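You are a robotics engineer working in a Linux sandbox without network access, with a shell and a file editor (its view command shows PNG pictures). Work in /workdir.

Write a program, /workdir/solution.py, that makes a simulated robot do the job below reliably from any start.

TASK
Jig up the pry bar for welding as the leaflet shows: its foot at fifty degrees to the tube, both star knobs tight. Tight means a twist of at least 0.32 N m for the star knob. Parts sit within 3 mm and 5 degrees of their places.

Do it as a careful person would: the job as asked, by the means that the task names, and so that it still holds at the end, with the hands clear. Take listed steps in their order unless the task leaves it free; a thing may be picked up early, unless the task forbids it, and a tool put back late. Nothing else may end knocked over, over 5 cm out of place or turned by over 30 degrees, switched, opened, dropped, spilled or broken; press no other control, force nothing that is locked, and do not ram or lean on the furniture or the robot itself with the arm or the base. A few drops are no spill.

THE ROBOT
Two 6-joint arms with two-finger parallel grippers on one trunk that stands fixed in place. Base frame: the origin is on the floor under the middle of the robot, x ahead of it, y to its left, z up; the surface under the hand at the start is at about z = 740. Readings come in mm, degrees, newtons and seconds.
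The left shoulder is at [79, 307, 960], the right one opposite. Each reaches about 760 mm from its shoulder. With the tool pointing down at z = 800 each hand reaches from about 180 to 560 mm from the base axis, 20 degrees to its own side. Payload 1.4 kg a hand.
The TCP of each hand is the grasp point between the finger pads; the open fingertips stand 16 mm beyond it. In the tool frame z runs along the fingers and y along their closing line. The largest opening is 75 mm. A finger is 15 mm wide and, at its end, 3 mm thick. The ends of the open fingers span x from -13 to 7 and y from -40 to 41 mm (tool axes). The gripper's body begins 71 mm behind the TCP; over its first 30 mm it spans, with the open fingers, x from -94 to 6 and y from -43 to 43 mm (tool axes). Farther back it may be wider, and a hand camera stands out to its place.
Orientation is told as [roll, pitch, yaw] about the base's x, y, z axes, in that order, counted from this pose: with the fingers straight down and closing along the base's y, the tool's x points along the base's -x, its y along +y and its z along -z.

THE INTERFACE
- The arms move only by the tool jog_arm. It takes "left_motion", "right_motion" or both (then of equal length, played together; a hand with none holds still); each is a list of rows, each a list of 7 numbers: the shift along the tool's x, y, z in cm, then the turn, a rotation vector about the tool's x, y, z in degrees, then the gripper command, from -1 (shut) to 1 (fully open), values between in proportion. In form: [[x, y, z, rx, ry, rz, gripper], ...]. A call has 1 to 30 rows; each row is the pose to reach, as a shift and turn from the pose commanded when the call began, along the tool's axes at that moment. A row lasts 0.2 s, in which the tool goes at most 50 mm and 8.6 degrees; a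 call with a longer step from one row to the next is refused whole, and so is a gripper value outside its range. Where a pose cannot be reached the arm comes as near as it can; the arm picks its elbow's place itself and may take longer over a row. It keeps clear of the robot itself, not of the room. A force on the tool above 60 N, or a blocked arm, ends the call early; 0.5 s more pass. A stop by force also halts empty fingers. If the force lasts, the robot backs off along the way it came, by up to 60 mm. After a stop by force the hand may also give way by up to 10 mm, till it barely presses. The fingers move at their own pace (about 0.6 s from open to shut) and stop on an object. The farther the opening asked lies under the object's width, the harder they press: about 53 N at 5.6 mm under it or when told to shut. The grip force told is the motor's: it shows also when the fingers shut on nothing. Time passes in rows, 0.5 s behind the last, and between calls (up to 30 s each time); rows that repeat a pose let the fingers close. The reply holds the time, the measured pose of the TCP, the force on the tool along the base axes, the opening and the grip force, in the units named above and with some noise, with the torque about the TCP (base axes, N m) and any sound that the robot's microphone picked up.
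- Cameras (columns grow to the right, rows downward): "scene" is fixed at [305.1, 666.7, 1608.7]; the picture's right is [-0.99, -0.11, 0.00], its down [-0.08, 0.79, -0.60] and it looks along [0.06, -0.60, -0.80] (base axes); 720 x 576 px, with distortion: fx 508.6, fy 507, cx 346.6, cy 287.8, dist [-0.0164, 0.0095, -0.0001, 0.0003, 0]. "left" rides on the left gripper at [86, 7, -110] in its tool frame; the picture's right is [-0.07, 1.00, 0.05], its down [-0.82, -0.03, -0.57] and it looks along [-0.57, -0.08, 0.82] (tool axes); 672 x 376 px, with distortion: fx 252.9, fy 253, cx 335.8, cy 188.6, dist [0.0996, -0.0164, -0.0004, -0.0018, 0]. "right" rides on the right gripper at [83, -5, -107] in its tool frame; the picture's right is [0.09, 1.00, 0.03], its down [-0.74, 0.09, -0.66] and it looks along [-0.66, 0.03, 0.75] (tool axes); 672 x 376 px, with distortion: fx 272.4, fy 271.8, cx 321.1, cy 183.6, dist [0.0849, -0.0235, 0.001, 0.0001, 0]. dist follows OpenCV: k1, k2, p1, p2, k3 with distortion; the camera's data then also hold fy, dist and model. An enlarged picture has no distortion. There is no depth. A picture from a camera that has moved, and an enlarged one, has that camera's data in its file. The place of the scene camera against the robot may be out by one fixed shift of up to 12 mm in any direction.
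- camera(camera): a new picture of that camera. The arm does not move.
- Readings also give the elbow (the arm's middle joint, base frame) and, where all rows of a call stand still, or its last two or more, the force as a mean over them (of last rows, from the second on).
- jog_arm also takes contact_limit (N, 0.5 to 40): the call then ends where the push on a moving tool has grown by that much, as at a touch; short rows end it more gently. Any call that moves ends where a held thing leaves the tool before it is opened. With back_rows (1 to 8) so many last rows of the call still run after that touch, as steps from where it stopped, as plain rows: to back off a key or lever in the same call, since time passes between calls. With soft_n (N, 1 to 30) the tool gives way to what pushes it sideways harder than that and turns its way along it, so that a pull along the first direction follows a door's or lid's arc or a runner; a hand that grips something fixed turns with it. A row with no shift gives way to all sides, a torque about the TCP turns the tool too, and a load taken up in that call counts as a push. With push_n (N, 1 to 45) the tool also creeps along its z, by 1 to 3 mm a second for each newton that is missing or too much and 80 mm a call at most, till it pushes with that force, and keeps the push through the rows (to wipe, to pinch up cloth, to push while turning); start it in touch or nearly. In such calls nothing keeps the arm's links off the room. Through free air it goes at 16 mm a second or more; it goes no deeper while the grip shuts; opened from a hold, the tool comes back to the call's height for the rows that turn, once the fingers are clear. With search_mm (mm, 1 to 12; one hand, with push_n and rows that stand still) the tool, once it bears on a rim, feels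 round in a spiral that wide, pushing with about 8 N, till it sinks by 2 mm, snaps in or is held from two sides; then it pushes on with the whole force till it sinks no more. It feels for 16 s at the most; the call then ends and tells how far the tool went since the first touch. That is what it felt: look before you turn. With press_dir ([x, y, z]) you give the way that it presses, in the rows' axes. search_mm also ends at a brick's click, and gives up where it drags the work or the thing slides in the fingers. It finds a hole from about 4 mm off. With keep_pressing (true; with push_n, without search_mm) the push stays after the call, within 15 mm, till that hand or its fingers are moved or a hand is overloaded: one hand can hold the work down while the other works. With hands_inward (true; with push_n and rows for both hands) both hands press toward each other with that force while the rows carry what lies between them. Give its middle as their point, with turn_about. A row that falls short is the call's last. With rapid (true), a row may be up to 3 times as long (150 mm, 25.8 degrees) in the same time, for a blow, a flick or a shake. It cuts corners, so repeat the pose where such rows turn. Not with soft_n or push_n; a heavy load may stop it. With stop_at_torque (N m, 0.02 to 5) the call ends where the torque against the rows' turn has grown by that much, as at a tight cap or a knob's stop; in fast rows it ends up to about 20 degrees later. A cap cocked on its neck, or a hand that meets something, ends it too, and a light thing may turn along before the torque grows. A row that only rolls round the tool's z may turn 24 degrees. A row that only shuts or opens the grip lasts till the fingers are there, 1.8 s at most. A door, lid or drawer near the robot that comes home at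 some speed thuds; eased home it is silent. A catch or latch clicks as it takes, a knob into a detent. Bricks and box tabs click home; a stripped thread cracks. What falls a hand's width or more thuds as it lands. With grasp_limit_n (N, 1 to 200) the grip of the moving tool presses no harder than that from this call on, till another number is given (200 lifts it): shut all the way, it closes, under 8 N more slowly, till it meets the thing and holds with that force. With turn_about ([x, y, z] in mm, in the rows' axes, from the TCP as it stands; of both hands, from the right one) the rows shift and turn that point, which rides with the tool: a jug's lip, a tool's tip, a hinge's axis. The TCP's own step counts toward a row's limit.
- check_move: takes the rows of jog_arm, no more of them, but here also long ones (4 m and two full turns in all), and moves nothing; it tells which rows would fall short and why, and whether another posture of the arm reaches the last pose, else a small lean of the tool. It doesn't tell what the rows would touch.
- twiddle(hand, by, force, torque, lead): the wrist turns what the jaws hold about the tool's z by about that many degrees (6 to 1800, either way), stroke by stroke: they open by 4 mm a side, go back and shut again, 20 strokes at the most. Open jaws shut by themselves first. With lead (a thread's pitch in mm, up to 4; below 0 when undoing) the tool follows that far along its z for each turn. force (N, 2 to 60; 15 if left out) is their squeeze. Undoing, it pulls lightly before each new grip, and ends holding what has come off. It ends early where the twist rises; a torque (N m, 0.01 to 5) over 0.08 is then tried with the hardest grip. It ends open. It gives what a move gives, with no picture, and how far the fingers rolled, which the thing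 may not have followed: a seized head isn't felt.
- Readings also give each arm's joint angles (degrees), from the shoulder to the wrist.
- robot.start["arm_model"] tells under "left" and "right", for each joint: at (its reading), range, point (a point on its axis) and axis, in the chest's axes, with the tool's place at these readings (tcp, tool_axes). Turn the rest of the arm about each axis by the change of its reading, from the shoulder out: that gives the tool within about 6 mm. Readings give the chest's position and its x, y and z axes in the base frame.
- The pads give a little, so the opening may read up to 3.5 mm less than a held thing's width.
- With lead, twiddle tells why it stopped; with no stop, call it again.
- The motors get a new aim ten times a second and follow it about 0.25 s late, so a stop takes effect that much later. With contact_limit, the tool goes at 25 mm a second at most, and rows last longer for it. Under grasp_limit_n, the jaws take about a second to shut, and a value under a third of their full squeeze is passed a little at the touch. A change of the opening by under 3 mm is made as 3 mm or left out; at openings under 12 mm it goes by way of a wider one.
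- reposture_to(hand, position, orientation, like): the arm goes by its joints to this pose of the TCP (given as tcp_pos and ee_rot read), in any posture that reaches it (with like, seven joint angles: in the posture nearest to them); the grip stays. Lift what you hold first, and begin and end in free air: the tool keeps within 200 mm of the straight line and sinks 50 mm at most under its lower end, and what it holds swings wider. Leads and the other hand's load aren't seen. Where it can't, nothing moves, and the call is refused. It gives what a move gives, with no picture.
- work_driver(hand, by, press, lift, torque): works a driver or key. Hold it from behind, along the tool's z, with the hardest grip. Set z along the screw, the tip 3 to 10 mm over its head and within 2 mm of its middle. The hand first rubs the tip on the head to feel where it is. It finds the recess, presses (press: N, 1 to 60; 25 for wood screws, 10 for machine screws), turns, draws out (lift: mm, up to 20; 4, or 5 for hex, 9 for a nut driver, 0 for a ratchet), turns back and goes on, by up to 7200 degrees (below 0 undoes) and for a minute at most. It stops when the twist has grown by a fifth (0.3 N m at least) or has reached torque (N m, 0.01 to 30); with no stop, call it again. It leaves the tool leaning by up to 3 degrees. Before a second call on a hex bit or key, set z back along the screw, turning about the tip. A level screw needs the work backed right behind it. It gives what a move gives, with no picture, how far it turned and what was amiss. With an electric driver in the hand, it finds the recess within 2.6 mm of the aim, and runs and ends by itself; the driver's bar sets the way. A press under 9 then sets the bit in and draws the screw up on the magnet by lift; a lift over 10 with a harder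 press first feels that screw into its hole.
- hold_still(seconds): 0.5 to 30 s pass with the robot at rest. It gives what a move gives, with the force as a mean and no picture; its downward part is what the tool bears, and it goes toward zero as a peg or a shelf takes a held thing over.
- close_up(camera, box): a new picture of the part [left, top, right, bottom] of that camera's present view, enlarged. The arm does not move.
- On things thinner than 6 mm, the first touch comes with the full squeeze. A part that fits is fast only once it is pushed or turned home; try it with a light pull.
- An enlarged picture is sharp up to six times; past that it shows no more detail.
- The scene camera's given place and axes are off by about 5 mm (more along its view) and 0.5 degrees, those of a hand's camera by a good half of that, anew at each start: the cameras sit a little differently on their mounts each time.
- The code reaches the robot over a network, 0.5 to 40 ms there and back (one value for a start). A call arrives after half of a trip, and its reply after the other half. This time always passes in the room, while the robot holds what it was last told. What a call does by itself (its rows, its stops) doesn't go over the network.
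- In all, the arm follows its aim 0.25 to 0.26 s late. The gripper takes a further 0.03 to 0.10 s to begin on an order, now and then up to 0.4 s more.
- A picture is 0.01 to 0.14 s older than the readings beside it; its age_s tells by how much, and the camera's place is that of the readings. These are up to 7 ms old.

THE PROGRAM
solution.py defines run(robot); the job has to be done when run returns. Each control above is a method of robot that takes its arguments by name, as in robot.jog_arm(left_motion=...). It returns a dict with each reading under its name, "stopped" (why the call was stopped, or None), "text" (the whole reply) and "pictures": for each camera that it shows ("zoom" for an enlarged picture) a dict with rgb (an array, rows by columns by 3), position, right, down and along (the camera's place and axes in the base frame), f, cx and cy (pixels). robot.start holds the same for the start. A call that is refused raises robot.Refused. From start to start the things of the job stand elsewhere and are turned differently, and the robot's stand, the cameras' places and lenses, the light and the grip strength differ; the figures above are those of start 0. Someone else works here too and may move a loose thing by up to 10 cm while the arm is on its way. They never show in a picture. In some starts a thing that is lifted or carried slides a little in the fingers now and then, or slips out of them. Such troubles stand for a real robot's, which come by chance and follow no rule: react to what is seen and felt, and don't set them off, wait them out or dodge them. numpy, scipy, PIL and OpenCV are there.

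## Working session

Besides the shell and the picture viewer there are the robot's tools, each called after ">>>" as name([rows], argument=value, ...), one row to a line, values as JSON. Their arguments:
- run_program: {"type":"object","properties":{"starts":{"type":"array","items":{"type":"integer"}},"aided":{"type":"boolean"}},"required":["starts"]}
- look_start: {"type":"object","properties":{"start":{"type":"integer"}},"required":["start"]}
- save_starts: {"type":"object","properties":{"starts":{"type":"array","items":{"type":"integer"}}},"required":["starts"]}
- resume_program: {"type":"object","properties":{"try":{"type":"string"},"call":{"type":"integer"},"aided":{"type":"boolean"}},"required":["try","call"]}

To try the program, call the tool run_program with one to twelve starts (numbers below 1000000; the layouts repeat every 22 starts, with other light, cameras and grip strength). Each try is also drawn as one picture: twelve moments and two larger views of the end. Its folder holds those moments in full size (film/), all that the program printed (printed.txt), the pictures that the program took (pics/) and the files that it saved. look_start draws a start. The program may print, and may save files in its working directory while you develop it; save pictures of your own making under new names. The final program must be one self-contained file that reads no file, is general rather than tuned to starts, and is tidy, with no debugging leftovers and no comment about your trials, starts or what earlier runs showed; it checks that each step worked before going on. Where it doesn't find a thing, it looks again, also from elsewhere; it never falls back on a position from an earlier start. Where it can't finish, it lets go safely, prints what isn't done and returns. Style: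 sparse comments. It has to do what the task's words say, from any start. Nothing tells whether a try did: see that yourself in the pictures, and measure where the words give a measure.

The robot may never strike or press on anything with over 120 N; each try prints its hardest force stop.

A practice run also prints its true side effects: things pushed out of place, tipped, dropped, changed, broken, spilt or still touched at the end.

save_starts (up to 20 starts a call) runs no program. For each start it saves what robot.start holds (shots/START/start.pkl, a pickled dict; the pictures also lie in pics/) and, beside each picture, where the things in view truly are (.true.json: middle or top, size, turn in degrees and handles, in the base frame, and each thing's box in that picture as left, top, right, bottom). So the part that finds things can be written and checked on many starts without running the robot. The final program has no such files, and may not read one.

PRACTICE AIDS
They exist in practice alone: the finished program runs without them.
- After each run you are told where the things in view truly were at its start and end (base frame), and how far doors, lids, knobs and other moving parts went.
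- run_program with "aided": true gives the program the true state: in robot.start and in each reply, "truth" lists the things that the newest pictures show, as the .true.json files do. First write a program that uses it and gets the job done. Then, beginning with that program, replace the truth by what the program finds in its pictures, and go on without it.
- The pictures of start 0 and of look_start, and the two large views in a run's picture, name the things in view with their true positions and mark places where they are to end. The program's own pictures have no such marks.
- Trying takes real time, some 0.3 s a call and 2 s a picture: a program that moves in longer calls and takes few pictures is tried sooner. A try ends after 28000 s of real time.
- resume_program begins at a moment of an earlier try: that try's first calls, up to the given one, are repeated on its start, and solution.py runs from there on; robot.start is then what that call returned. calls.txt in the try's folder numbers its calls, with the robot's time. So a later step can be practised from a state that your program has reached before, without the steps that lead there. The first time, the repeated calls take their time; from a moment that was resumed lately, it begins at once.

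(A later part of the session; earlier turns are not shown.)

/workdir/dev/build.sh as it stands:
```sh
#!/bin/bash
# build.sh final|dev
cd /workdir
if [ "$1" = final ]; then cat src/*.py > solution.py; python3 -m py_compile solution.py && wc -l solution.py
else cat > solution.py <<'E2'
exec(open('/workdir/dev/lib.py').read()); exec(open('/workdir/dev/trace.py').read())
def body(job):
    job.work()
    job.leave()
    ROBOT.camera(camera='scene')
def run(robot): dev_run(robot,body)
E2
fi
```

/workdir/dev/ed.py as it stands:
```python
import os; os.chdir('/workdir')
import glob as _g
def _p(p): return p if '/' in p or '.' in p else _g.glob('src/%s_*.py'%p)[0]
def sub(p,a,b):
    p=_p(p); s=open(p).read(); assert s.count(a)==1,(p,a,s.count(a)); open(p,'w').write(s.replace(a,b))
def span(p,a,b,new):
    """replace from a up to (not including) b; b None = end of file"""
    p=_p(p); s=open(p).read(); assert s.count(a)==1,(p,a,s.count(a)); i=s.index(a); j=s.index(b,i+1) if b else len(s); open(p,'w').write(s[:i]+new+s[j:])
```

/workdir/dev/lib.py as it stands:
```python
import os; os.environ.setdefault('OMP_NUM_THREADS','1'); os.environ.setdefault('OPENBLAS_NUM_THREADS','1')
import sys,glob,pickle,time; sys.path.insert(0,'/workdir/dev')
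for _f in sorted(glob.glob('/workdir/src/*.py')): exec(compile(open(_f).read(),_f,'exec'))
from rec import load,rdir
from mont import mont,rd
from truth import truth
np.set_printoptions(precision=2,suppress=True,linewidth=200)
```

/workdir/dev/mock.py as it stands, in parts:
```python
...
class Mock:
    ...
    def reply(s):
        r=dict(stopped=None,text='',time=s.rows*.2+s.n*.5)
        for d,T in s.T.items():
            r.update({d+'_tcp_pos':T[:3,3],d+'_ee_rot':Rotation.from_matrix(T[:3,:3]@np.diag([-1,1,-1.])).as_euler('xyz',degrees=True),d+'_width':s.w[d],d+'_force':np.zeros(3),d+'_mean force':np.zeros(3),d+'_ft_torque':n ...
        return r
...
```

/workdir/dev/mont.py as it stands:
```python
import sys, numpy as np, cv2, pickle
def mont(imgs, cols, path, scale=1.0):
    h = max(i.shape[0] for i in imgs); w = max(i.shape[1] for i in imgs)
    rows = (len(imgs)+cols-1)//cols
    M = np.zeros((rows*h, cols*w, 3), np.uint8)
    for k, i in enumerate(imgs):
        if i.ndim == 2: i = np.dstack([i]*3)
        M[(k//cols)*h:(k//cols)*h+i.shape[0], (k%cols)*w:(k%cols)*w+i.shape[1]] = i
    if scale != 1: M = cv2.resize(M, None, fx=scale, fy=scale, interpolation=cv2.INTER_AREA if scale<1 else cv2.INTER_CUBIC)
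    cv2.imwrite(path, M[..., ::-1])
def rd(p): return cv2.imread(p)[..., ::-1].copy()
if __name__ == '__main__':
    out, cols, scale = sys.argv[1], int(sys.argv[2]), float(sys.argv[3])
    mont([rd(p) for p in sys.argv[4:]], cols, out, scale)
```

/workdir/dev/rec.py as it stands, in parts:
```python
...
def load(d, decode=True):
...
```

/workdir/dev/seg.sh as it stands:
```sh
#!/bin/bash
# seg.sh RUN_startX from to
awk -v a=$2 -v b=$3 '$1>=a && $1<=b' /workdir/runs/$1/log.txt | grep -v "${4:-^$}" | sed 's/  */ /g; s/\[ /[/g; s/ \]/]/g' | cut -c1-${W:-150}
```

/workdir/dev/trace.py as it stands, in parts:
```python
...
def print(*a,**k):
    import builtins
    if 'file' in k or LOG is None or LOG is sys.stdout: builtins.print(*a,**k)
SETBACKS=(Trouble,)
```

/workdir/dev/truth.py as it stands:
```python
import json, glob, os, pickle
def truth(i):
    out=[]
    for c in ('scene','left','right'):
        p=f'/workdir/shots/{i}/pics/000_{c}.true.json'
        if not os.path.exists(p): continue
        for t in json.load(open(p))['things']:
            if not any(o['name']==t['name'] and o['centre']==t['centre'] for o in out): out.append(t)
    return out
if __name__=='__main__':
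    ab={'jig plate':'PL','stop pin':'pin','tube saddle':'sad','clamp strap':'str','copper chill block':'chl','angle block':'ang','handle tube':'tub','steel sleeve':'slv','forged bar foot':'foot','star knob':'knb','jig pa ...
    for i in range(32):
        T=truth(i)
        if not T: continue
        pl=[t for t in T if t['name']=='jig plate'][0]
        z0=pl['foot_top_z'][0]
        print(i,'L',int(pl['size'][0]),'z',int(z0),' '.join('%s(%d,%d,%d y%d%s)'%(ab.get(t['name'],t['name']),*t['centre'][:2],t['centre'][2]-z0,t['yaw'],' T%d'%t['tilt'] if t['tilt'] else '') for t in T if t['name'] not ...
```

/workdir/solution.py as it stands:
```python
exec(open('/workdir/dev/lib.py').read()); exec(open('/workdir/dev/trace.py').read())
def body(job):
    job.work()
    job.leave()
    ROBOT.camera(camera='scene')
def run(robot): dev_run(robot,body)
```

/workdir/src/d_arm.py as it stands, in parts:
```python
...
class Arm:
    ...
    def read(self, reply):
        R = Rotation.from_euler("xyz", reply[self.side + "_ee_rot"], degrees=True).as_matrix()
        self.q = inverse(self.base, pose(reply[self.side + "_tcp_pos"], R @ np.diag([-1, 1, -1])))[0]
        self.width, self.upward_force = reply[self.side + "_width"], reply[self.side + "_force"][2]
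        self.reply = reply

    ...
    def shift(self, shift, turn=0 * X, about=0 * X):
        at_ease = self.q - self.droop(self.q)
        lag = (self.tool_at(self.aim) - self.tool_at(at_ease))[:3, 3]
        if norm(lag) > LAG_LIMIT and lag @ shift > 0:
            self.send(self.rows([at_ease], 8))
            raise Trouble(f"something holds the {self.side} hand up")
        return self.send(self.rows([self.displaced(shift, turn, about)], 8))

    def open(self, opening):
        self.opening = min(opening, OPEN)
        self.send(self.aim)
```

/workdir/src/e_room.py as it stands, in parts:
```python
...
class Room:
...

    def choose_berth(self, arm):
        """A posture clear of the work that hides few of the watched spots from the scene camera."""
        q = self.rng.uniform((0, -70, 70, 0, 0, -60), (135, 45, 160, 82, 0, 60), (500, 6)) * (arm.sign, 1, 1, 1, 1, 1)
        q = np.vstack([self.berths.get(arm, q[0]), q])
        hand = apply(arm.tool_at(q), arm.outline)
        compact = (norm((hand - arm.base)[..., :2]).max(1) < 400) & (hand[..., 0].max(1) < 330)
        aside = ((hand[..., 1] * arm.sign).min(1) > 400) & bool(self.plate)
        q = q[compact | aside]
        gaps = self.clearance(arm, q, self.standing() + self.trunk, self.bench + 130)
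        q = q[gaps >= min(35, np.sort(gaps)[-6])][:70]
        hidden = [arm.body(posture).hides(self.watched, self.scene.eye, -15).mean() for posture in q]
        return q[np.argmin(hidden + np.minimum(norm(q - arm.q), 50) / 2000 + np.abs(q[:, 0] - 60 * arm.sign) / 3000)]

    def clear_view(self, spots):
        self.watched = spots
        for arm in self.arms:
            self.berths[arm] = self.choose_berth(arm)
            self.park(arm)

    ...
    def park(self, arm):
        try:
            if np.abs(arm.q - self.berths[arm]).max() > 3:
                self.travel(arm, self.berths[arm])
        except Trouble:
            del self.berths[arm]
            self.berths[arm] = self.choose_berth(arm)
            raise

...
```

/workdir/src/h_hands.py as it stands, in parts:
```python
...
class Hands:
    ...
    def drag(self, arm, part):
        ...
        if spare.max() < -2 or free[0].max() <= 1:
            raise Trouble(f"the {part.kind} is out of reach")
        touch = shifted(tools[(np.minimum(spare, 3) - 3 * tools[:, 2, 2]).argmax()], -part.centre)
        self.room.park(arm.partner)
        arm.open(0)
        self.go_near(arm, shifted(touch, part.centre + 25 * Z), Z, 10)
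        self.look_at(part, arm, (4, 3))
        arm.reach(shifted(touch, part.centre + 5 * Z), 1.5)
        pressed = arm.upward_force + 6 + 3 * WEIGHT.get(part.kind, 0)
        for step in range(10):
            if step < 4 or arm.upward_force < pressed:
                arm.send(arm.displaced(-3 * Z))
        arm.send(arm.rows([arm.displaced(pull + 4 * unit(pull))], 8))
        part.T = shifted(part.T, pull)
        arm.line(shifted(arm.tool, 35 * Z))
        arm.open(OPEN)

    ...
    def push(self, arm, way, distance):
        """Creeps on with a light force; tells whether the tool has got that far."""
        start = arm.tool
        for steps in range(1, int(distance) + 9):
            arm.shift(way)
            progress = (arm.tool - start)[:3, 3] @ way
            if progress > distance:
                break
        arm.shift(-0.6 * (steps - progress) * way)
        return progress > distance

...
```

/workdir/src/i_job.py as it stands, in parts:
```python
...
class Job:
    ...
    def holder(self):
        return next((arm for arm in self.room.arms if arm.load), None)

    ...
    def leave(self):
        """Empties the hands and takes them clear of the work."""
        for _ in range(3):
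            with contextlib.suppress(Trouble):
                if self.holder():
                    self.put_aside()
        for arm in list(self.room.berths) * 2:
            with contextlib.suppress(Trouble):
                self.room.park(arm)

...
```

```bash
cd /workdir; dev/seg.sh 051_start129 735 800 | grep -v " jig " | cut -c1-140; grep -h "foot" runs/051_start129/log.txt | grep -i misfit | tail -6 | cut -c1-100; grep -h -B3 "keeps the fingers" runs/051_start13[48]/log.txt runs/049_start1{25,30}/log.txt | grep -v "^--" | sed 's/  */ /g' | cut -c1-120
```

```text
 735 814 see strap l 0.76 [0.8 0.7] d [2. 1.3 0.2] [0.2 -0.1 -0.] sc 7.6 L E[-1.2 1.1 0.1] t54/55
 738 818 grasped 23.0 of 23.3 [0.6 0.5 -1.]
 742 820 see strap l 0.78 [0.9 0.7] d [0.9 0.6 0.1] [-0.3 0.3 0.3] sc 4.0 L E[0. 1.1 0.6] t52/52
 742 820 seat strap left lean 0
 747 829 see strap l 0.75 [0.7 0.8] d [-0.7 -0.1 0.7] [0.2 -0.3 0.5] sc 0.6 S E[-0.9 -1. 2.6] t1/1
 751 831 see strap l 0.75 [0.7 0.8] d [-0. -0.3 0.6] [-0.1 -0. -0.] sc 0.3 S E[-0.3 -0.9 2.] t0/1
 753 833 aimed [-0.4 0.3 29.] [-0.1 0. -0.1] E[-0.4 -0.8 1.9] t0/1
 762 841 lowered 26.8/-0.9 22.5/-1.7 19.7/-1.0 17.4/0.2 13.2/-0.5 9.4/-0.9 5.0/-2.0 2.4/-0.9 1.3/1.3 [-0.7 -0.1 1.3] [0.2, 0.5, 2.6]
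 767 844 see strap l 0.73 [0.7 0.7] d [-0. -0.8 0.1] [-0.1 -0.1 -0.1] sc 0.4 S E[-0.7 -0. 2.3] t0/0
 767 844 misfit strap 1.3 mm 0.4 deg [0.2 0. 1.2] E[-0.7 -0. 2.3] t0/0
 780 862 see sleeve l 0.87 [0.9 0.9 0.9 0.8] d [-0.9 1. 0.5] [0.6 -0.1 -0.1] sc 0.0 S E[-0.5 -1.5 0.6] t1/0
 780 862 misfit sleeve 0.6 mm 0.6 deg [-0.3 1.3 -0.3] E[-0.5 -1.5 0.6] t1/0
 780 862 MISFIT foot 2.6 mm 0.8 deg [2.6 -0.4 -0.] E[0.3 0.1 0.2] t0/0
 780 862 pick strap right cost 1.1 lean 14 [586. -242. 758.] [-0. 11. 47.] [0. -0. -1.]
 785 875 see strap r 0.71 [0.7 0.7] d [-0.9 -0.2 -1.5] [-0.2 0.1 0.1] sc 1.7 L E[-2.9 -0.1 0.8] t15/15
 788 876 see strap r 0.75 [0.7 0.8] d [2.2 0.3 1.1] [0.5 0.1 0.2] sc 3.7 L E[-0.5 0.2 0.3] t15/15
 792 881 grasped 23.0 of 23.3 [-1.7 1.4 2.9]
 795 882 see strap r 0.67 [0.7 0.8] d [-0.4 0.4 -0.3] [-0.6 0.1 0.2] sc 8.6 L E[0.5 0.6 2.2] t15/15
 795 882 hand over from right
 780  862 MISFIT foot 2.6 mm 0.8 deg [ 2.6 -0.4 -0. ] E[0.3 0.1 0.2] t0/0
 888  984 MISFIT foot 2.6 mm 0.8 deg [ 2.6 -0.4 -0. ] E[0.3 0.1 0.2] t0/0
 920 1015 MISFIT foot 2.6 mm 0.8 deg [ 2.6 -0.4 -0. ] E[0.3 0.1 0.2] t0/0
 952 1041 MISFIT foot 2.7 mm 0.8 deg [ 2.6 -0.4 -0. ] E[0.3 0.1 0.2] t0/0
1020 1203 MISFIT foot 2.6 mm 0.8 deg [ 2.6 -0.4 -0. ] E[0.3 0.1 0.2] t0/0
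1087 1370 MISFIT foot 2.6 mm 0.8 deg [ 2.6 -0.4 -0. ] E[0.3 0.1 0.2] t0/0
 574 622 pick strap left cost 4.7 lean 60 [ 583. -138. 780.] [ -0. -18. 43.] [-0. 0.9 -0.5]
 578 629 see strap l 0.73 [0.6 0.8] d [ 0.4 -0.5 0.5] [ 0.2 0.1 -0. ] sc 1.1 L E[-1.5 -0.6 -0. ] t0/0
 582 632 see strap l 0.74 [0.8 0.8] d [-0.7 0.9 -0.8] [ 0.1 -0.1 -0.1] sc 1.4 L E[-2.4 -0.9 1.1] t0/0
 586 637 TROUBLE something keeps the fingers from the strap
 599 654 pick strap left cost 5.9 lean 60 [ 583. -138. 780.] [-0. 6. 41.] [-0. 0.9 -0.5]
 603 663 see strap l 0.72 [0.7 0.8] d [-0.1 -0.5 0.5] [-0.1 0.1 0.1] sc 2.7 L E[-1.9 -0.5 0.9] t0/0
 607 666 see strap l 0.76 [0.8 0.7] d [ 0.8 -1.3 0.1] [ 0. -0.1 0. ] sc 2.8 L E[-0.6 -0.8 0.1] t0/0
 610 669 TROUBLE something keeps the fingers from the strap
 675 755 pick strap right cost 3.1 lean 49 [695. -96. 759.] [-0. 9. 43.] [-0. 0.3 -1. ]
 680 766 see strap r 0.76 [0.8 0. ] d [-0.8 2.7 1.6] [-0.2 0.6 -0.4] sc 0.0 L E[-0.2 -1.8 0.7] t34/35
 683 768 see strap r 0.78 [0.8 0. ] d [ 2. 0.2 -0.5] [-0.1 -0.9 0.3] sc 0.0 L E[ 1.3 -1.1 -0.4] t35/35
 688 773 TROUBLE something keeps the fingers from the strap
 950 1005 pick knob left cost 2.3 lean 44 [646. 383. 765.] [-7. -0. 22.] [ 0.7 0. -0.7]
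 954 1011 see knob l 0.60 [0.6 0. ] d [-1.5 -1.2 -0.3] [ 0.7 -0.4 -0.1] sc 0.0 L E[-0.2 -0.6 1.2] t0/0
 958 1014 see knob l 0.61 [0.6 0. ] d [-0.2 -0.4 0.3] [-0. -0.2 0.3] sc 0.0 L E[-0.7 -0.7 1.2] t0/0
 963 1019 TROUBLE something keeps the fingers from the knob
 477 564 see tube r 0.76 [0.7 0.8] d [ 1.3 -0.4 -1.5] [2.9 3.1 1.2] sc 13.0 L E[-3.2 0.5 3. ] t79/79
 481 570 see tube l 0.80 [0.8 0.8] d [ 0.9 -4.4 -1.1] [-6. 0.8 1.5] sc 5.2 L E[ 1.1 -0.6 1.5] t79/79
 484 571 see tube l 0.78 [0.8 0.8] d [-0.6 -0. 0.2] [-0.1 -0. 0.1] sc 6.7 L E[ 1.3 -0.4 2.1] t79/79
 487 574 TROUBLE something keeps the fingers from the tube
 759 813 pick strap left cost 4.4 lean 55 [657. -34. 769.] [-0. 5. 48.] [-0. 0.5 -0.9]
 763 820 see strap l 0.74 [0.7 0.8] d [-0.1 1.1 -0.7] [-0.1 0.1 0.1] sc 0.8 L E[-0.4 -1.3 1.9] t26/26
 767 823 see strap l 0.70 [0.8 0.7] d [-0.7 0.7 -0.3] [ 0. 0.1 -0. ] sc 1.1 L E[-0.6 -1.9 2.7] t26/26
 771 827 TROUBLE something keeps the fingers from the strap
```

```bash
cd /workdir; grep -v " jig " runs/051_start129/log.txt | sed -n '/seat foot/,/pick strap/p' | sed 's/  */ /g' | cut -c1-150; echo; grep -h " misfit foot" runs/0{41,46,48,49,51}*/log.txt | sed 's/.*deg \[ */[/; s/  */ /g; s/E\[ /E[/' | awk '{printf "%s %s; ",$1,$4}' | tr -d '[' | fold -w 200 | head -8
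```

```text
 556 639 seat foot left lean 15
 561 648 see foot l 0.71 [0.7 0. ] d [ 0.9 0.1 -0.1] [ 0.2 0.3 -0.2] sc 0.0 S E[-1.1 1. 3.9] t9/10
 565 650 see foot l 0.68 [0.7 0. ] d [ 0.1 0. -0.2] [ 0. -0. 0.] sc 0.0 S E[-2.5 1.4 3.3] t8/9
 567 651 aimed [-2.8 -0.1 16.7] [0.1 0.3 0.1] E[-1.5 1.2 2.9] t8/9
 572 656 lowered 14.4/-3.8 11.3/-3.4 8.2/-3.1 4.8/-2.9 1.7/-2.8 [-0.4 0.1 1.8] [3.0, -1.4, -1.6]
 582 665 lowered 11.6/-3.2 8.4/-2.9 5.0/-2.8 1.7/-3.3 [-0.1 0.6 1.7] [0.2, 0.2, -0.9]
 587 670 lowered 10.0/-4.3 7.0/-3.8 3.7/-3.8 1.9/-2.2 1.6/0.2 [0.3 0.1 1.5] [-2.4, 1.8, 4.8]
 587 670 true up
 591 671 see foot l 0.77 [0.8 0. ] d [-2.3 0.5 0.7] [ 0. -0. 0.] sc 0.0 S E[-0.7 0.7 0.2] t0/0
 610 686 see foot l 0.77 [0.8 0. ] d [-0.2 -0.2 0.1] [0.2 0.1 0.3] sc 0.0 S E[0.1 0.5 0.2] t0/0
 628 701 see foot l 0.77 [0.8 0. ] d [-0.8 0.2 0.2] [-0. 0.1 -0.3] sc 0.0 S E[0.2 0.7 0.2] t0/0
 647 716 see foot l 0.78 [0.8 0. ] d [-0.2 -0.1 0.1] [0.1 0.1 0.1] sc 0.0 S E[0.1 0.7 0.2] t0/0
 666 732 see foot l 0.84 [0.9 0. ] d [-0.2 -0. -0.4] [-0.1 -0.4 0.4] sc 0.0 S E[-0.1 0.6 0.6] t0/0
 666 732 misfit foot 2.2 mm 0.5 deg [2.2 0.1 0.5] E[-0.1 0.6 0.6] t0/0
 667 732 pick strap right cost 1.2 lean 14 [ 551. -163. 781.] [-0. 10. 47.] [-0. 0.3 -1. ]

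0.4 E0.1; 1. E0.3; 0.6 E-0.2; -1.5 E-1.1; -0.9 E-0.4; -0.3 E0.2; -1.2 E0.2; 1. E1.4; 0.7 E0.7; 0.5 ]; -0.4 E-0.4; -1. E-0.6; -0.9 E-0.3; -1.1 E0.1; -0.4 E-0.3; 0.7 E-0.2; -0.5 ]; 0.3 E0.6; -0.3 E0.9; 
0.9 ]; -0.6 E0.9; -0.4 E-0.4; 2.1 E0.; 0.1 E0.3; -0.4 E0.6; -0.7 E0.2; -0. E0.3; -1.1 E-0.4; -0.1 E-0.8; -1.6 E-0.7; -0.8 E-0.3; 0.2 E-0.4; -0.4 E0.1; -0.5 E0.8; 2.1 E1.9; 0.1 E0.7; -0.9 E0.3; -1.5 E-
1.1; 2.2 E-0.1; -0.8 E0.2; -1. E-0.4; -0.7 E-0.1; -1. E0.1; 0.1 ]; 
```

```bash
cd /workdir/dev; cat > /tmp/q3.py <<'E'
exec(open('/workdir/dev/lib.py').read())
L=load('/workdir/runs/051_start129',False); R=rot(-33*Z); p0=None
for i,x in enumerate(L):
    r=x[2]
    if 591<=i<=628 and isinstance(r,dict) and 'left_tcp_pos' in r and x[0]=='jog_arm':
        p0=np.array(r['left_tcp_pos']) if p0 is None else p0
        if i%2 or r['left_gripper_force']<5: print(i,((r['left_tcp_pos']-p0)@R).round(1),(np.array(r['left_force'])@R).round(0),r['left_width'])
E
python /tmp/q3.py; python -c "
import cv2;im=cv2.imread('/workdir/runs/051_start129/o/0666_foot.jpg');cv2.imwrite('/tmp/m.png',im)"
```

```text
593 [-0.1  0.4  0.1] [1. 0. 3.] 25.4
595 [-0.5  0.8 -0.1] [5. 0. 3.] 25.4
597 [-0.6 -0.  -0.3] [ 7. -0.  2.] 25.4
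599 [-0.8  0.2 -0.5] [ 5. -1.  2.] 25.4
601 [-0.9  0.6 -0.8] [7. 0. 2.] 25.4
603 [-1.4  0.1 -0.9] [ 6. -0.  2.] 25.4
605 [-3.6 -0.7 -1. ] [ 8. -0. -1.] 25.4
607 [-3.1 -0.1 -0.2] [-5.  1.  1.] 35.3
611 [ 0.6 -0.1  0.1] [-6. -1.  2.] 35.3
612 [ 2.6 -0.2  0.2] [-5.  0.  1.] 35.3
613 [3.1 0.6 0.1] [-6. -0.  4.] 25.2
615 [2.9 0.5 0.3] [ 3. -1.  3.] 25.2
617 [2.7 0.7 0. ] [5. 1. 5.] 25.2
619 [ 2.6  0.5 -0.1] [6. 1. 3.] 25.2
621 [ 2.1  0.6 -0.3] [7. 0. 3.] 25.2
623 [ 2.1  0.9 -0.2] [6. 1. 2.] 25.2
625 [ 2.7 -0.5 -0.2] [-2.  1.  2.] 35.1
```

View /tmp/m.png

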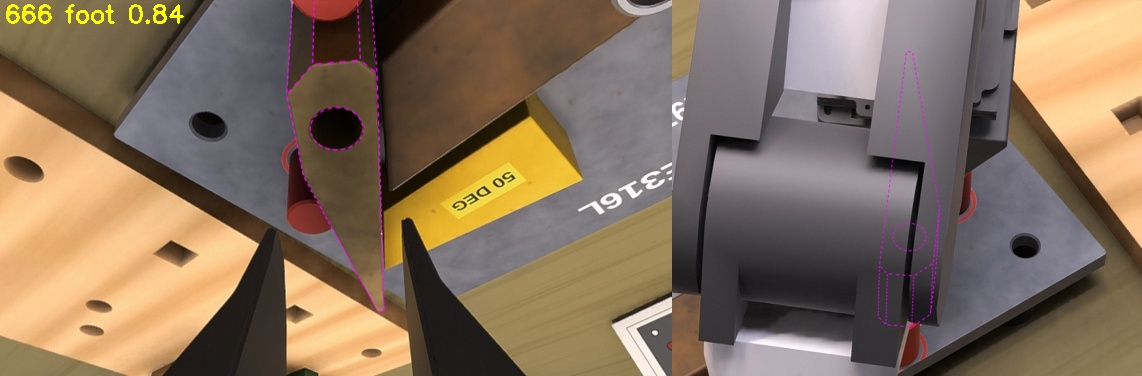

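```bash
cd /workdir; python - <<'E'
exec(open('/workdir/dev/ed.py').read())
sub('d','''self.width, self.upward_force = reply[self.side + "_width"], reply[self.side + "_force"][2]''','''self.width, self.force = reply[self.side + "_width"], np.array(reply[self.side + "_force"])''')
sub('h','''        for steps in range(1, int(distance) + 9):
            arm.shift(way)
            progress = (arm.tool - start)[:3, 3] @ way
            if progress > distance:
                break
''','''        for steps in range(1, int(distance) + 17):
            arm.shift(way)
            progress = (arm.tool - start)[:3, 3] @ way
            if progress > distance or steps > distance + 7 and arm.force @ way < -13:
                break
''')
E
sed -i 's/arm\.upward_force/arm.force[2]/g' src/*.py; grep -n "upward_force" src/*.py dev/trace.py
cd dev; cat > /tmp/q3.py <<'E'
exec(open('/workdir/dev/lib.py').read())
for run,n,s in (('051_start134',586,'left'),('051_start134',610,'left'),('051_start138',688,'right'),('049_start125',963,'left'),('049_start130',487,'left'),('049_start130',771,'left'),('049_start131',184,'left')):
    L=load('/workdir/runs/'+run,False); print(run,n); P=[x for x in L[n-9:n-2] if x[0]=='jog_arm']
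    r=P[-1][2]; R=Rotation.from_euler('xyz',r[s+'_ee_rot'],degrees=True).as_matrix()@np.diag([-1,1,-1])
    for a,b in zip(P,P[1:]):
        k=list(b[1])[0]; print('   ',k[0],(10*np.array(b[1][k][-1][:3])).round(1),((np.array(b[2][s+'_tcp_pos'])-a[2][s+'_tcp_pos'])@R).round(1),(np.array(b[2][s+'_force'])@R).round())
E
python /tmp/q3.py | sed 's/  */ /g'
```

```text
051_start134 586
 l [ 2.9 -0.7 0.1] [ 5.1 -0.2 1.2] [-0. -5. 2.]
 l [-4.1 1.1 30. ] [-6.2 -0.3 29.7] [ 2. 11. -9.]
051_start134 610
 l [-4.1 -2.8 49. ] [-9. -3.1 48.6] [ 2. 9. -6.]
 l [ 3.6 -1.1 -0.3] [ 5.2 -1.3 0.6] [ 2. 10. -8.]
051_start138 688
 r [ 2.3 0.3 21. ] [ 3.4 0.7 20.8] [ 7. 4. -11.]
 r [1.4 0.1 1.2] [-0.8 -0.8 1.2] [ 3. 2. -7.]
049_start125 963
 l [1.3 0.3 2.6] [-0.2 -0.2 3.2] [-1. 2. -2.]
 l [-2. -0.7 22.7] [-1.8 0. 22.6] [ 1. -10. -6.]
 l [2.7 0.1 2.1] [-0.3 1.8 0.6] [-2. -0. -2.]
049_start130 487
 l [ -19. -629.1 -215.3] [220.8 122.5 612.2] [-3. -1. -0.]
 l [-7. 0.9 2.2] [-5.7 0.1 1.4] [5. 2. 0.]
049_start130 771
 l [ 2.4 1.3 -0.7] [2.8 1.7 0.2] [ 4. 6. -9.]
 l [-2.8 -0.8 19.1] [-3.8 0. 18.7] [ 4. 5. -9.]
049_start131 184
 r [-0.2 -2.6 -2.9] [0. 0. 0.] [ 1. -0. 2.]
 r [-0.8 2.1 28.4] [0. 0. 0.] [1. 0. 2.]
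 r [-0.7 -4.2 -1.2] [0. 0. 0.] [ 2. -0. 2.]
```

```bash
cd /workdir; python - <<'E'
exec(open('/workdir/dev/ed.py').read())
sub('e','def choose_berth(self, arm):','def choose_berth(self, arm, former=None):')
sub('e','q = np.vstack([self.berths.get(arm, q[0]), q])','q = q if former is None else np.vstack([former, q])')
sub('e','''        for arm in self.arms:
            self.berths[arm] = self.choose_berth(arm)
''','''        for arm in self.arms:
            self.berths[arm] = self.choose_berth(arm, self.berths.get(arm))
''')
sub('e','''            del self.berths[arm]
''','')
sub('i','''            with contextlib.suppress(Trouble):
                if self.holder():''','''            with contextlib.suppress(*SETBACKS):
                if self.holder():''')
sub('i','''            with contextlib.suppress(Trouble):
                self.room.park(arm)''','''            with contextlib.suppress(*SETBACKS):
                self.room.park(arm)''')
E
dev/build.sh final; cp solution.py backup/solution_pre052.py; dev/build.sh dev; rm -rf runs/04[1-9]_*/{cp,pics,rec.pkl,looks.pkl} runs/051_*/{cp,pics,looks.pkl}; du -sh runs
```

```text
2800 solution.py
3.0G	runs
```

>>> run_program(starts=[139,140,141,142,143,144,145,146], aided=true)

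```text
start 139: the program ran to its end; ended at 1460 s after 1083 calls; force stops 0; side effects: none; picture: runs/052_start139/film.png
truly, at the start (base frame, mm): jig plate middle [541.0, 54.0, 779.0], turned -94.0 degrees; stop pin middle [478.0, -152.0, 749.0], turned -11.0 degrees; stop pin middle [679.0, -383.0, 761.0], turned 89.0 degrees; stop pin middle [429.0, -147.0, 756.0], turned -51.0 degrees; tube saddle middle [475.0, -211.0, 764.0], turned 82.0 degrees; clamp strap middle [577.0, -287.0, 775.0], turned -98.0 degrees; tube saddle middle [559.0, -223.0, 764.0], turned 82.0 degrees; clamp strap middle [582.0, -368.0, 754.0], turned -152.0 degrees; copper chill block middle [632.0, -234.0, 758.0], turned 29.0 degrees; angle block middle [404.0, -391.0, 756.0], turned -18.0 degrees; handle tube middle [541.0, 456.0, 772.0], turned 164.0 degrees; steel sleeve middle [530.0, 395.0, 767.0], turned 125.0 degrees; forged bar foot middle [516.0, 318.0, 772.0], turned 101.0 degrees; star knob middle [577.0, 386.0, 761.0], turned 119.0 degrees; star knob middle [658.0, 332.0, 761.0], turned -6.0 degrees; bar parts board middle [561.0, 392.0, 751.0], turned -98.0 degrees
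truly, at the end (base frame, mm): jig plate middle [541.0, 54.0, 779.0], turned -94.0 degrees; stop pin middle [509.0, 227.0, 773.0], turned 61.0 degrees; stop pin middle [498.0, -88.0, 773.0], turned 26.0 degrees; stop pin middle [451.0, -21.0, 773.0], turned -109.0 degrees; tube saddle middle [499.0, 90.0, 772.0], turned 86.0 degrees; clamp strap middle [533.0, 87.0, 782.0], turned -94.0 degrees; tube saddle middle [505.0, 173.0, 772.0], turned 86.0 degrees; clamp strap middle [539.0, 171.0, 782.0], turned -94.0 degrees; copper chill block middle [494.0, 30.0, 766.0], turned 37.0 degrees; angle block middle [540.0, -57.0, 771.0], turned -94.0 degrees; handle tube middle [499.0, 78.0, 788.0], turned -94.0 degrees; steel sleeve middle [496.0, 28.0, 794.0], turned -94.0 degrees; forged bar foot middle [499.0, -70.0, 785.0], turned -44.0 degrees; star knob middle [544.0, 171.0, 816.0], turned 84.0 degrees; star knob middle [538.0, 87.0, 816.0], turned 145.0 degrees; jig parts board middle [508.0, -277.0, 765.0], turned -98.0 degrees

start 140: the program ran to its end; ended at 1481 s after 1124 calls; force stops 0; side effects: none; picture: runs/052_start140/film.png
truly, at the start (base frame, mm): jig plate middle [460.0, -6.0, 784.0], turned -99.0 degrees; stop pin middle [252.0, -235.0, 765.0], turned 118.0 degrees; stop pin middle [316.0, -160.0, 753.0], turned 170.0 degrees; stop pin middle [454.0, -494.0, 753.0], turned 166.0 degrees; tube saddle middle [374.0, -260.0, 769.0], turned -109.0 degrees; clamp strap middle [471.0, -349.0, 779.0], turned -104.0 degrees; tube saddle middle [458.0, -281.0, 769.0], turned 76.0 degrees; clamp strap middle [456.0, -410.0, 779.0], turned -104.0 degrees; copper chill block middle [533.0, -300.0, 763.0], turned -72.0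 degrees; angle block middle [315.0, -447.0, 760.0], turned -23.0 degrees; handle tube middle [577.0, 362.0, 778.0], turned 170.0 degrees; steel sleeve middle [565.0, 289.0, 772.0], turned 159.0 degrees; forged bar foot middle [400.0, 280.0, 777.0], turned 53.0 degrees; star knob middle [635.0, 251.0, 766.0], turned -22.0 degrees; star knob middle [703.0, 259.0, 766.0], turned -138.0 degrees; jig parts board middle [401.0, -331.0, 769.0], turned -104.0 degrees
truly, at the end (base frame, mm): jig plate middle [459.0, -6.0, 784.0], turned -98.0 degrees; stop pin middle [362.0, -77.0, 778.0], turned 60.0 degrees; stop pin middle [405.0, -149.0, 778.0], turned -167.0 degrees; stop pin middle [439.0, 176.0, 778.0], turned 75.0 degrees; tube saddle middle [418.0, 35.0, 777.0], turned -99.0 degrees; clamp strap middle [453.0, 29.0, 787.0], turned -98.0 degrees; tube saddle middle [431.0, 120.0, 777.0], turned 82.0 degrees; clamp strap middle [466.0, 115.0, 787.0], turned -98.0 degrees; copper chill block middle [409.0, -28.0, 770.0], turned 158.0 degrees; angle block middle [451.0, -121.0, 776.0], turned -98.0 degrees; handle tube middle [417.0, 25.0, 793.0], turned -98.0 degrees; steel sleeve middle [409.0, -26.0, 800.0], turned -61.0 degrees; forged bar foot middle [408.0, -131.0, 790.0], turned -49.0 degrees; star knob middle [471.0, 114.0, 822.0], turned -69.0 degrees; star knob middle [458.0, 29.0, 822.0], turned 132.0 degrees

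start 141: the program ran to its end; ended at 1358 s after 1005 calls; force stops 0; side effects: none; picture: runs/052_start141/film.png
truly, at the start (base frame, mm): jig plate middle [517.0, 119.0, 771.0], turned -89.0 degrees; stop pin middle [424.0, -126.0, 752.0], turned 26.0 degrees; stop pin middle [483.0, -119.0, 752.0], turned 115.0 degrees; stop pin middle [524.0, -126.0, 752.0], turned -140.0 degrees; tube saddle middle [469.0, -192.0, 755.0], turned 95.0 degrees; clamp strap middle [608.0, -283.0, 752.0], turned -27.0 degrees; tube saddle middle [555.0, -185.0, 755.0], turned -79.0 degrees; clamp strap middle [565.0, -324.0, 767.0], turned -176.0 degrees; copper chill block middle [632.0, -178.0, 749.0], turned -72.0 degrees; angle block middle [343.0, -313.0, 746.0], turned 101.0 degrees; handle tube middle [518.0, 531.0, 765.0], turned 167.0 degrees; steel sleeve middle [582.0, 395.0, 759.0], turned 96.0 degrees; forged bar foot middle [429.0, 397.0, 764.0], turned -3.0 degrees; star knob middle [564.0, 431.0, 753.0], turned 37.0 degrees; star knob middle [648.0, 435.0, 753.0], turned -87.0 degrees; bar parts board middle [522.0, 452.0, 743.0], turned -98.0 degrees
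truly, at the end (base frame, mm): jig plate middle [517.0, 119.0, 771.0], turned -89.0 degrees; stop pin middle [487.0, -31.0, 765.0], turned -113.0 degrees; stop pin middle [432.0, 33.0, 765.0], turned 119.0 degrees; stop pin middle [467.0, 294.0, 765.0], turned -146.0 degrees; tube saddle middle [468.0, 239.0, 763.0], turned 91.0 degrees; clamp strap middle [503.0, 240.0, 774.0], turned -89.0 degrees; tube saddle middle [470.0, 152.0, 763.0], turned -88.0 degrees; clamp strap middle [506.0, 152.0, 774.0], turned -88.0 degrees; copper chill block middle [471.0, 89.0, 757.0], turned -57.0 degrees; angle block middle [527.0, 4.0, 762.0], turned -89.0 degrees; handle tube middle [471.0, 141.0, 779.0], turned -88.0 degrees; steel sleeve middle [472.0, 90.0, 786.0], turned -79.0 degrees; forged bar foot middle [487.0, -13.0, 777.0], turned -39.0 degrees; star knob middle [509.0, 240.0, 809.0], turned -40.0 degrees; star knob middle [510.0, 153.0, 809.0], turned -144.0 degrees; jig parts board middle [517.0, -251.0, 756.0], turned -85.0 degrees

start 142: the program ran to its end; ended at 1215 s after 956 calls; force stops 0; side effects: none; picture: runs/052_start142/film.png
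truly, at the start (base frame, mm): jig plate middle [525.0, 102.0, 788.0], turned -74.0 degrees; stop pin middle [554.0, -112.0, 769.0], turned -104.0 degrees; stop pin middle [469.0, -279.0, 774.0], turned -169.0 degrees; stop pin middle [504.0, -137.0, 769.0], turned -129.0 degrees; tube saddle middle [394.0, -163.0, 767.0], turned 2.0 degrees; clamp strap middle [649.0, -204.0, 783.0], turned -63.0 degrees; tube saddle middle [594.0, -161.0, 772.0], turned 117.0 degrees; clamp strap middle [677.0, -261.0, 783.0], turned -63.0 degrees; copper chill block middle [664.0, -126.0, 766.0], turned -157.0 degrees; angle block middle [443.0, -376.0, 763.0], turned -47.0 degrees; handle tube middle [366.0, 471.0, 781.0], turned 179.0 degrees; steel sleeve middle [417.0, 358.0, 776.0], turned 30.0 degrees; forged bar foot middle [292.0, 310.0, 780.0], turned 79.0 degrees; star knob middle [452.0, 391.0, 769.0], turned -89.0 degrees; star knob middle [523.0, 421.0, 769.0], turned -166.0 degrees; bar parts board middle [406.0, 400.0, 759.0], turned -74.0 degrees
truly, at the end (base frame, mm): jig plate middle [525.0, 102.0, 788.0], turned -74.0 degrees; stop pin middle [432.0, 260.0, 782.0], turned -128.0 degrees; stop pin middle [535.0, -51.0, 782.0], turned -8.0 degrees; stop pin middle [465.0, -4.0, 782.0], turned -59.0 degrees; tube saddle middle [447.0, 206.0, 780.0], turned -74.0 degrees; clamp strap middle [481.0, 216.0, 791.0], turned -73.0 degrees; tube saddle middle [471.0, 122.0, 780.0], turned 106.0 degrees; clamp strap middle [506.0, 133.0, 791.0], turned -75.0 degrees; copper chill block middle [489.0, 62.0, 774.0], turned -162.0 degrees; angle block middle [565.0, -6.0, 779.0], turned -73.0 degrees; handle tube middle [474.0, 112.0, 797.0], turned -74.0 degrees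; steel sleeve middle [489.0, 62.0, 804.0], turned 142.0 degrees; forged bar foot middle [531.0, -34.0, 794.0], turned -25.0 degrees; star knob middle [486.0, 217.0, 826.0], turned -180.0 degrees; star knob middle [510.0, 133.0, 826.0], turned -26.0 degrees; bar parts board middle [406.0, 400.0, 759.0], turned -74.0 degrees

start 143: the program ran to its end; ended at 1373 s after 1055 calls; force stops 0; side effects: none; picture: runs/052_start143/film.png
truly, at the start (base frame, mm): jig plate middle [466.0, 38.0, 781.0], turned 94.0 degrees; stop pin middle [257.0, -133.0, 761.0], turned -6.0 degrees; stop pin middle [569.0, -404.0, 748.0], turned -113.0 degrees; stop pin middle [251.0, -260.0, 779.0], turned -88.0 degrees; tube saddle middle [229.0, -353.0, 758.0], turned 105.0 degrees; clamp strap middle [529.0, -320.0, 754.0], turned -114.0 degrees; tube saddle middle [476.0, -236.0, 764.0], turned 66.0 degrees; clamp strap middle [451.0, -367.0, 775.0], turned -114.0 degrees; copper chill block middle [549.0, -268.0, 758.0], turned 50.0 degrees; angle block middle [311.0, -401.0, 759.0], turned -4.0 degrees; handle tube middle [510.0, 422.0, 773.0], turned 1.0 degrees; steel sleeve middle [536.0, 353.0, 768.0], turned 162.0 degrees; forged bar foot middle [373.0, 316.0, 773.0], turned 137.0 degrees; star knob middle [570.0, 322.0, 761.0], turned -107.0 degrees; star knob middle [628.0, 321.0, 761.0], turned -1.0 degrees; jig parts board middle [409.0, -278.0, 765.0], turned -114.0 degrees
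truly, at the end (base frame, mm): jig plate middle [466.0, 38.0, 781.0], turned 94.0 degrees; stop pin middle [549.0, 132.0, 774.0], turned 175.0 degrees; stop pin middle [489.0, 195.0, 774.0], turned 169.0 degrees; stop pin middle [528.0, -140.0, 776.0], turned 49.0 degrees; tube saddle middle [517.0, 7.0, 773.0], turned 94.0 degrees; clamp strap middle [486.0, -85.0, 785.0], turned 95.0 degrees; tube saddle middle [524.0, -83.0, 774.0], turned 94.0 degrees; clamp strap middle [480.0, 4.0, 784.0], turned 94.0 degrees; angle block middle [449.0, 156.0, 772.0], turned 94.0 degrees; handle tube middle [515.0, 19.0, 790.0], turned 95.0 degrees; steel sleeve middle [511.0, 73.0, 797.0], turned 110.0 degrees; forged bar foot middle [490.0, 177.0, 787.0], turned 144.0 degrees; star knob middle [475.0, 4.0, 821.0], turned 24.0 degrees; star knob middle [481.0, -86.0, 821.0], turned 127.0 degrees; jig parts board middle [409.0, -277.0, 765.0], turned -114.0 degrees; stamping jig base middle [640.0, -399.0, 773.0], turned -106.0 degrees

start 144: the program ran to its end; ended at 1149 s after 810 calls; force stops 0; side effects: none; picture: runs/052_start144/film.png
truly, at the start (base frame, mm): jig plate middle [403.0, 225.0, 780.0], turned -89.0 degrees; stop pin middle [286.0, -116.0, 761.0], turned 56.0 degrees; stop pin middle [342.0, -221.0, 761.0], turned 180.0 degrees; stop pin middle [594.0, -162.0, 761.0], turned 97.0 degrees; tube saddle middle [288.0, -236.0, 759.0], turned 179.0 degrees; clamp strap middle [270.0, 537.0, 775.0], turned 97.0 degrees; tube saddle middle [307.0, 477.0, 765.0], turned 5.0 degrees; clamp strap middle [263.0, 600.0, 775.0], turned 97.0 degrees; copper chill block middle [229.0, 468.0, 758.0], turned 140.0 degrees; angle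 block middle [378.0, 600.0, 764.0], turned 97.0 degrees; handle tube middle [512.0, -114.0, 774.0], turned 94.0 degrees; steel sleeve middle [396.0, -197.0, 768.0], turned 28.0 degrees; forged bar foot middle [394.0, -66.0, 773.0], turned 9.0 degrees; star knob middle [445.0, -199.0, 762.0], turned 76.0 degrees; star knob middle [448.0, -255.0, 762.0], turned 159.0 degrees; jig parts board middle [343.0, 545.0, 765.0], turned 97.0 degrees
truly, at the end (base frame, mm): jig plate middle [403.0, 225.0, 780.0], turned -89.0 degrees; stop pin middle [354.0, 403.0, 774.0], turned 110.0 degrees; stop pin middle [317.0, 139.0, 774.0], turned 168.0 degrees; stop pin middle [372.0, 74.0, 774.0], turned 140.0 degrees; tube saddle middle [356.0, 259.0, 773.0], turned -89.0 degrees; clamp strap middle [392.0, 259.0, 783.0], turned -89.0 degrees; tube saddle middle [355.0, 346.0, 772.0], turned 91.0 degrees; clamp strap middle [391.0, 347.0, 783.0], turned -89.0 degrees; copper chill block middle [357.0, 195.0, 766.0], turned 44.0 degrees; angle block middle [414.0, 109.0, 772.0], turned -88.0 degrees; handle tube middle [356.0, 248.0, 789.0], turned -89.0 degrees; steel sleeve middle [356.0, 197.0, 796.0], turned 51.0 degrees; forged bar foot middle [372.0, 91.0, 786.0], turned -39.0 degrees; star knob middle [397.0, 259.0, 819.0], turned 66.0 degrees; star knob middle [396.0, 347.0, 819.0], turned -121.0 degrees; bar parts board middle [460.0, -134.0, 752.0], turned -173.0 degrees

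start 145: the program ran to its end; ended at 1404 s after 1065 calls; force stops 0; side effects: none; picture: runs/052_start145/film.png
truly, at the start (base frame, mm): jig plate middle [497.0, 126.0, 783.0], turned -77.0 degrees; stop pin middle [414.0, -140.0, 769.0], turned -176.0 degrees; stop pin middle [701.0, -190.0, 764.0], turned 168.0 degrees; stop pin middle [545.0, -87.0, 752.0], turned 176.0 degrees; tube saddle middle [491.0, -147.0, 767.0], turned 176.0 degrees; clamp strap middle [605.0, -212.0, 778.0], turned -91.0 degrees; tube saddle middle [577.0, -149.0, 767.0], turned 89.0 degrees; clamp strap middle [665.0, -311.0, 753.0], turned 11.0 degrees; copper chill block middle [654.0, -150.0, 761.0], turned 73.0 degrees; angle block middle [491.0, -258.0, 766.0], turned -91.0 degrees; handle tube middle [431.0, 498.0, 772.0], turned 31.0 degrees; steel sleeve middle [482.0, 391.0, 771.0], turned 43.0 degrees; forged bar foot middle [329.0, 373.0, 776.0], turned 179.0 degrees; star knob middle [464.0, 456.0, 765.0], turned 102.0 degrees; star knob middle [541.0, 446.0, 765.0], turned 73.0 degrees; jig parts board middle [533.0, -210.0, 768.0], turned -91.0 degrees
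truly, at the end (base frame, mm): jig plate middle [497.0, 126.0, 783.0], turned -77.0 degrees; stop pin middle [433.0, 24.0, 777.0], turned 133.0 degrees; stop pin middle [498.0, -27.0, 777.0], turned -137.0 degrees; stop pin middle [413.0, 286.0, 777.0], turned 2.0 degrees; tube saddle middle [445.0, 148.0, 775.0], turned 104.0 degrees; clamp strap middle [480.0, 156.0, 786.0], turned -77.0 degrees; tube saddle middle [425.0, 232.0, 775.0], turned 104.0 degrees; clamp strap middle [460.0, 241.0, 786.0], turned -78.0 degrees; copper chill block middle [459.0, 88.0, 769.0], turned 89.0 degrees; angle block middle [530.0, 16.0, 774.0], turned -77.0 degrees; handle tube middle [448.0, 138.0, 791.0], turned -76.0 degrees; steel sleeve middle [460.0, 88.0, 798.0], turned -4.0 degrees; forged bar foot middle [495.0, -9.0, 789.0], turned -27.0 degrees; star knob middle [465.0, 241.0, 821.0], turned -178.0 degrees; star knob middle [484.0, 157.0, 821.0], turned 35.0 degrees; bar parts board middle [421.0, 457.0, 755.0], turned -83.0 degrees

start 146: the program ran to its end; ended at 1461 s after 1159 calls; force stops 0; side effects: none; picture: runs/052_start146/film.png
truly, at the start (base frame, mm): jig plate middle [515.0, 20.0, 773.0], turned -103.0 degrees; stop pin middle [611.0, -401.0, 742.0], turned -107.0 degrees; stop pin middle [493.0, -195.0, 742.0], turned 160.0 degrees; stop pin middle [320.0, -415.0, 754.0], turned 98.0 degrees; tube saddle middle [446.0, -472.0, 746.0], turned -82.0 degrees; clamp strap middle [498.0, -339.0, 768.0], turned -103.0 degrees; tube saddle middle [484.0, -272.0, 757.0], turned 77.0 degrees; clamp strap middle [484.0, -399.0, 768.0], turned -103.0 degrees; copper chill block middle [558.0, -289.0, 751.0], turned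 -147.0 degrees; angle block middle [378.0, -362.0, 756.0], turned -103.0 degrees; handle tube middle [593.0, 406.0, 767.0], turned -168.0 degrees; steel sleeve middle [591.0, 348.0, 761.0], turned -128.0 degrees; forged bar foot middle [498.0, 328.0, 766.0], turned 169.0 degrees; star knob middle [652.0, 312.0, 755.0], turned 109.0 degrees; star knob middle [711.0, 252.0, 755.0], turned 61.0 degrees; jig parts board middle [428.0, -323.0, 758.0], turned -103.0 degrees
truly, at the end (base frame, mm): jig plate middle [515.0, 20.0, 773.0], turned -103.0 degrees; stop pin middle [451.0, -117.0, 766.0], turned 12.0 degrees; stop pin middle [509.0, 199.0, 766.0], turned 12.0 degrees; stop pin middle [414.0, -43.0, 766.0], turned -77.0 degrees; tube saddle middle [497.0, 146.0, 765.0], turned -102.0 degrees; clamp strap middle [513.0, 55.0, 775.0], turned -103.0 degrees; tube saddle middle [478.0, 62.0, 765.0], turned -102.0 degrees; clamp strap middle [531.0, 139.0, 775.0], turned -103.0 degrees; copper chill block middle [465.0, 2.0, 759.0], turned -146.0 degrees; angle block middle [498.0, -93.0, 764.0], turned -103.0 degrees; handle tube middle [477.0, 52.0, 781.0], turned -102.0 degrees; steel sleeve middle [466.0, 1.0, 788.0], turned 63.0 degrees; forged bar foot middle [454.0, -100.0, 778.0], turned -53.0 degrees; star knob middle [536.0, 137.0, 810.0], turned 7.0 degrees; star knob middle [517.0, 54.0, 810.0], turned -66.0 degrees
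```

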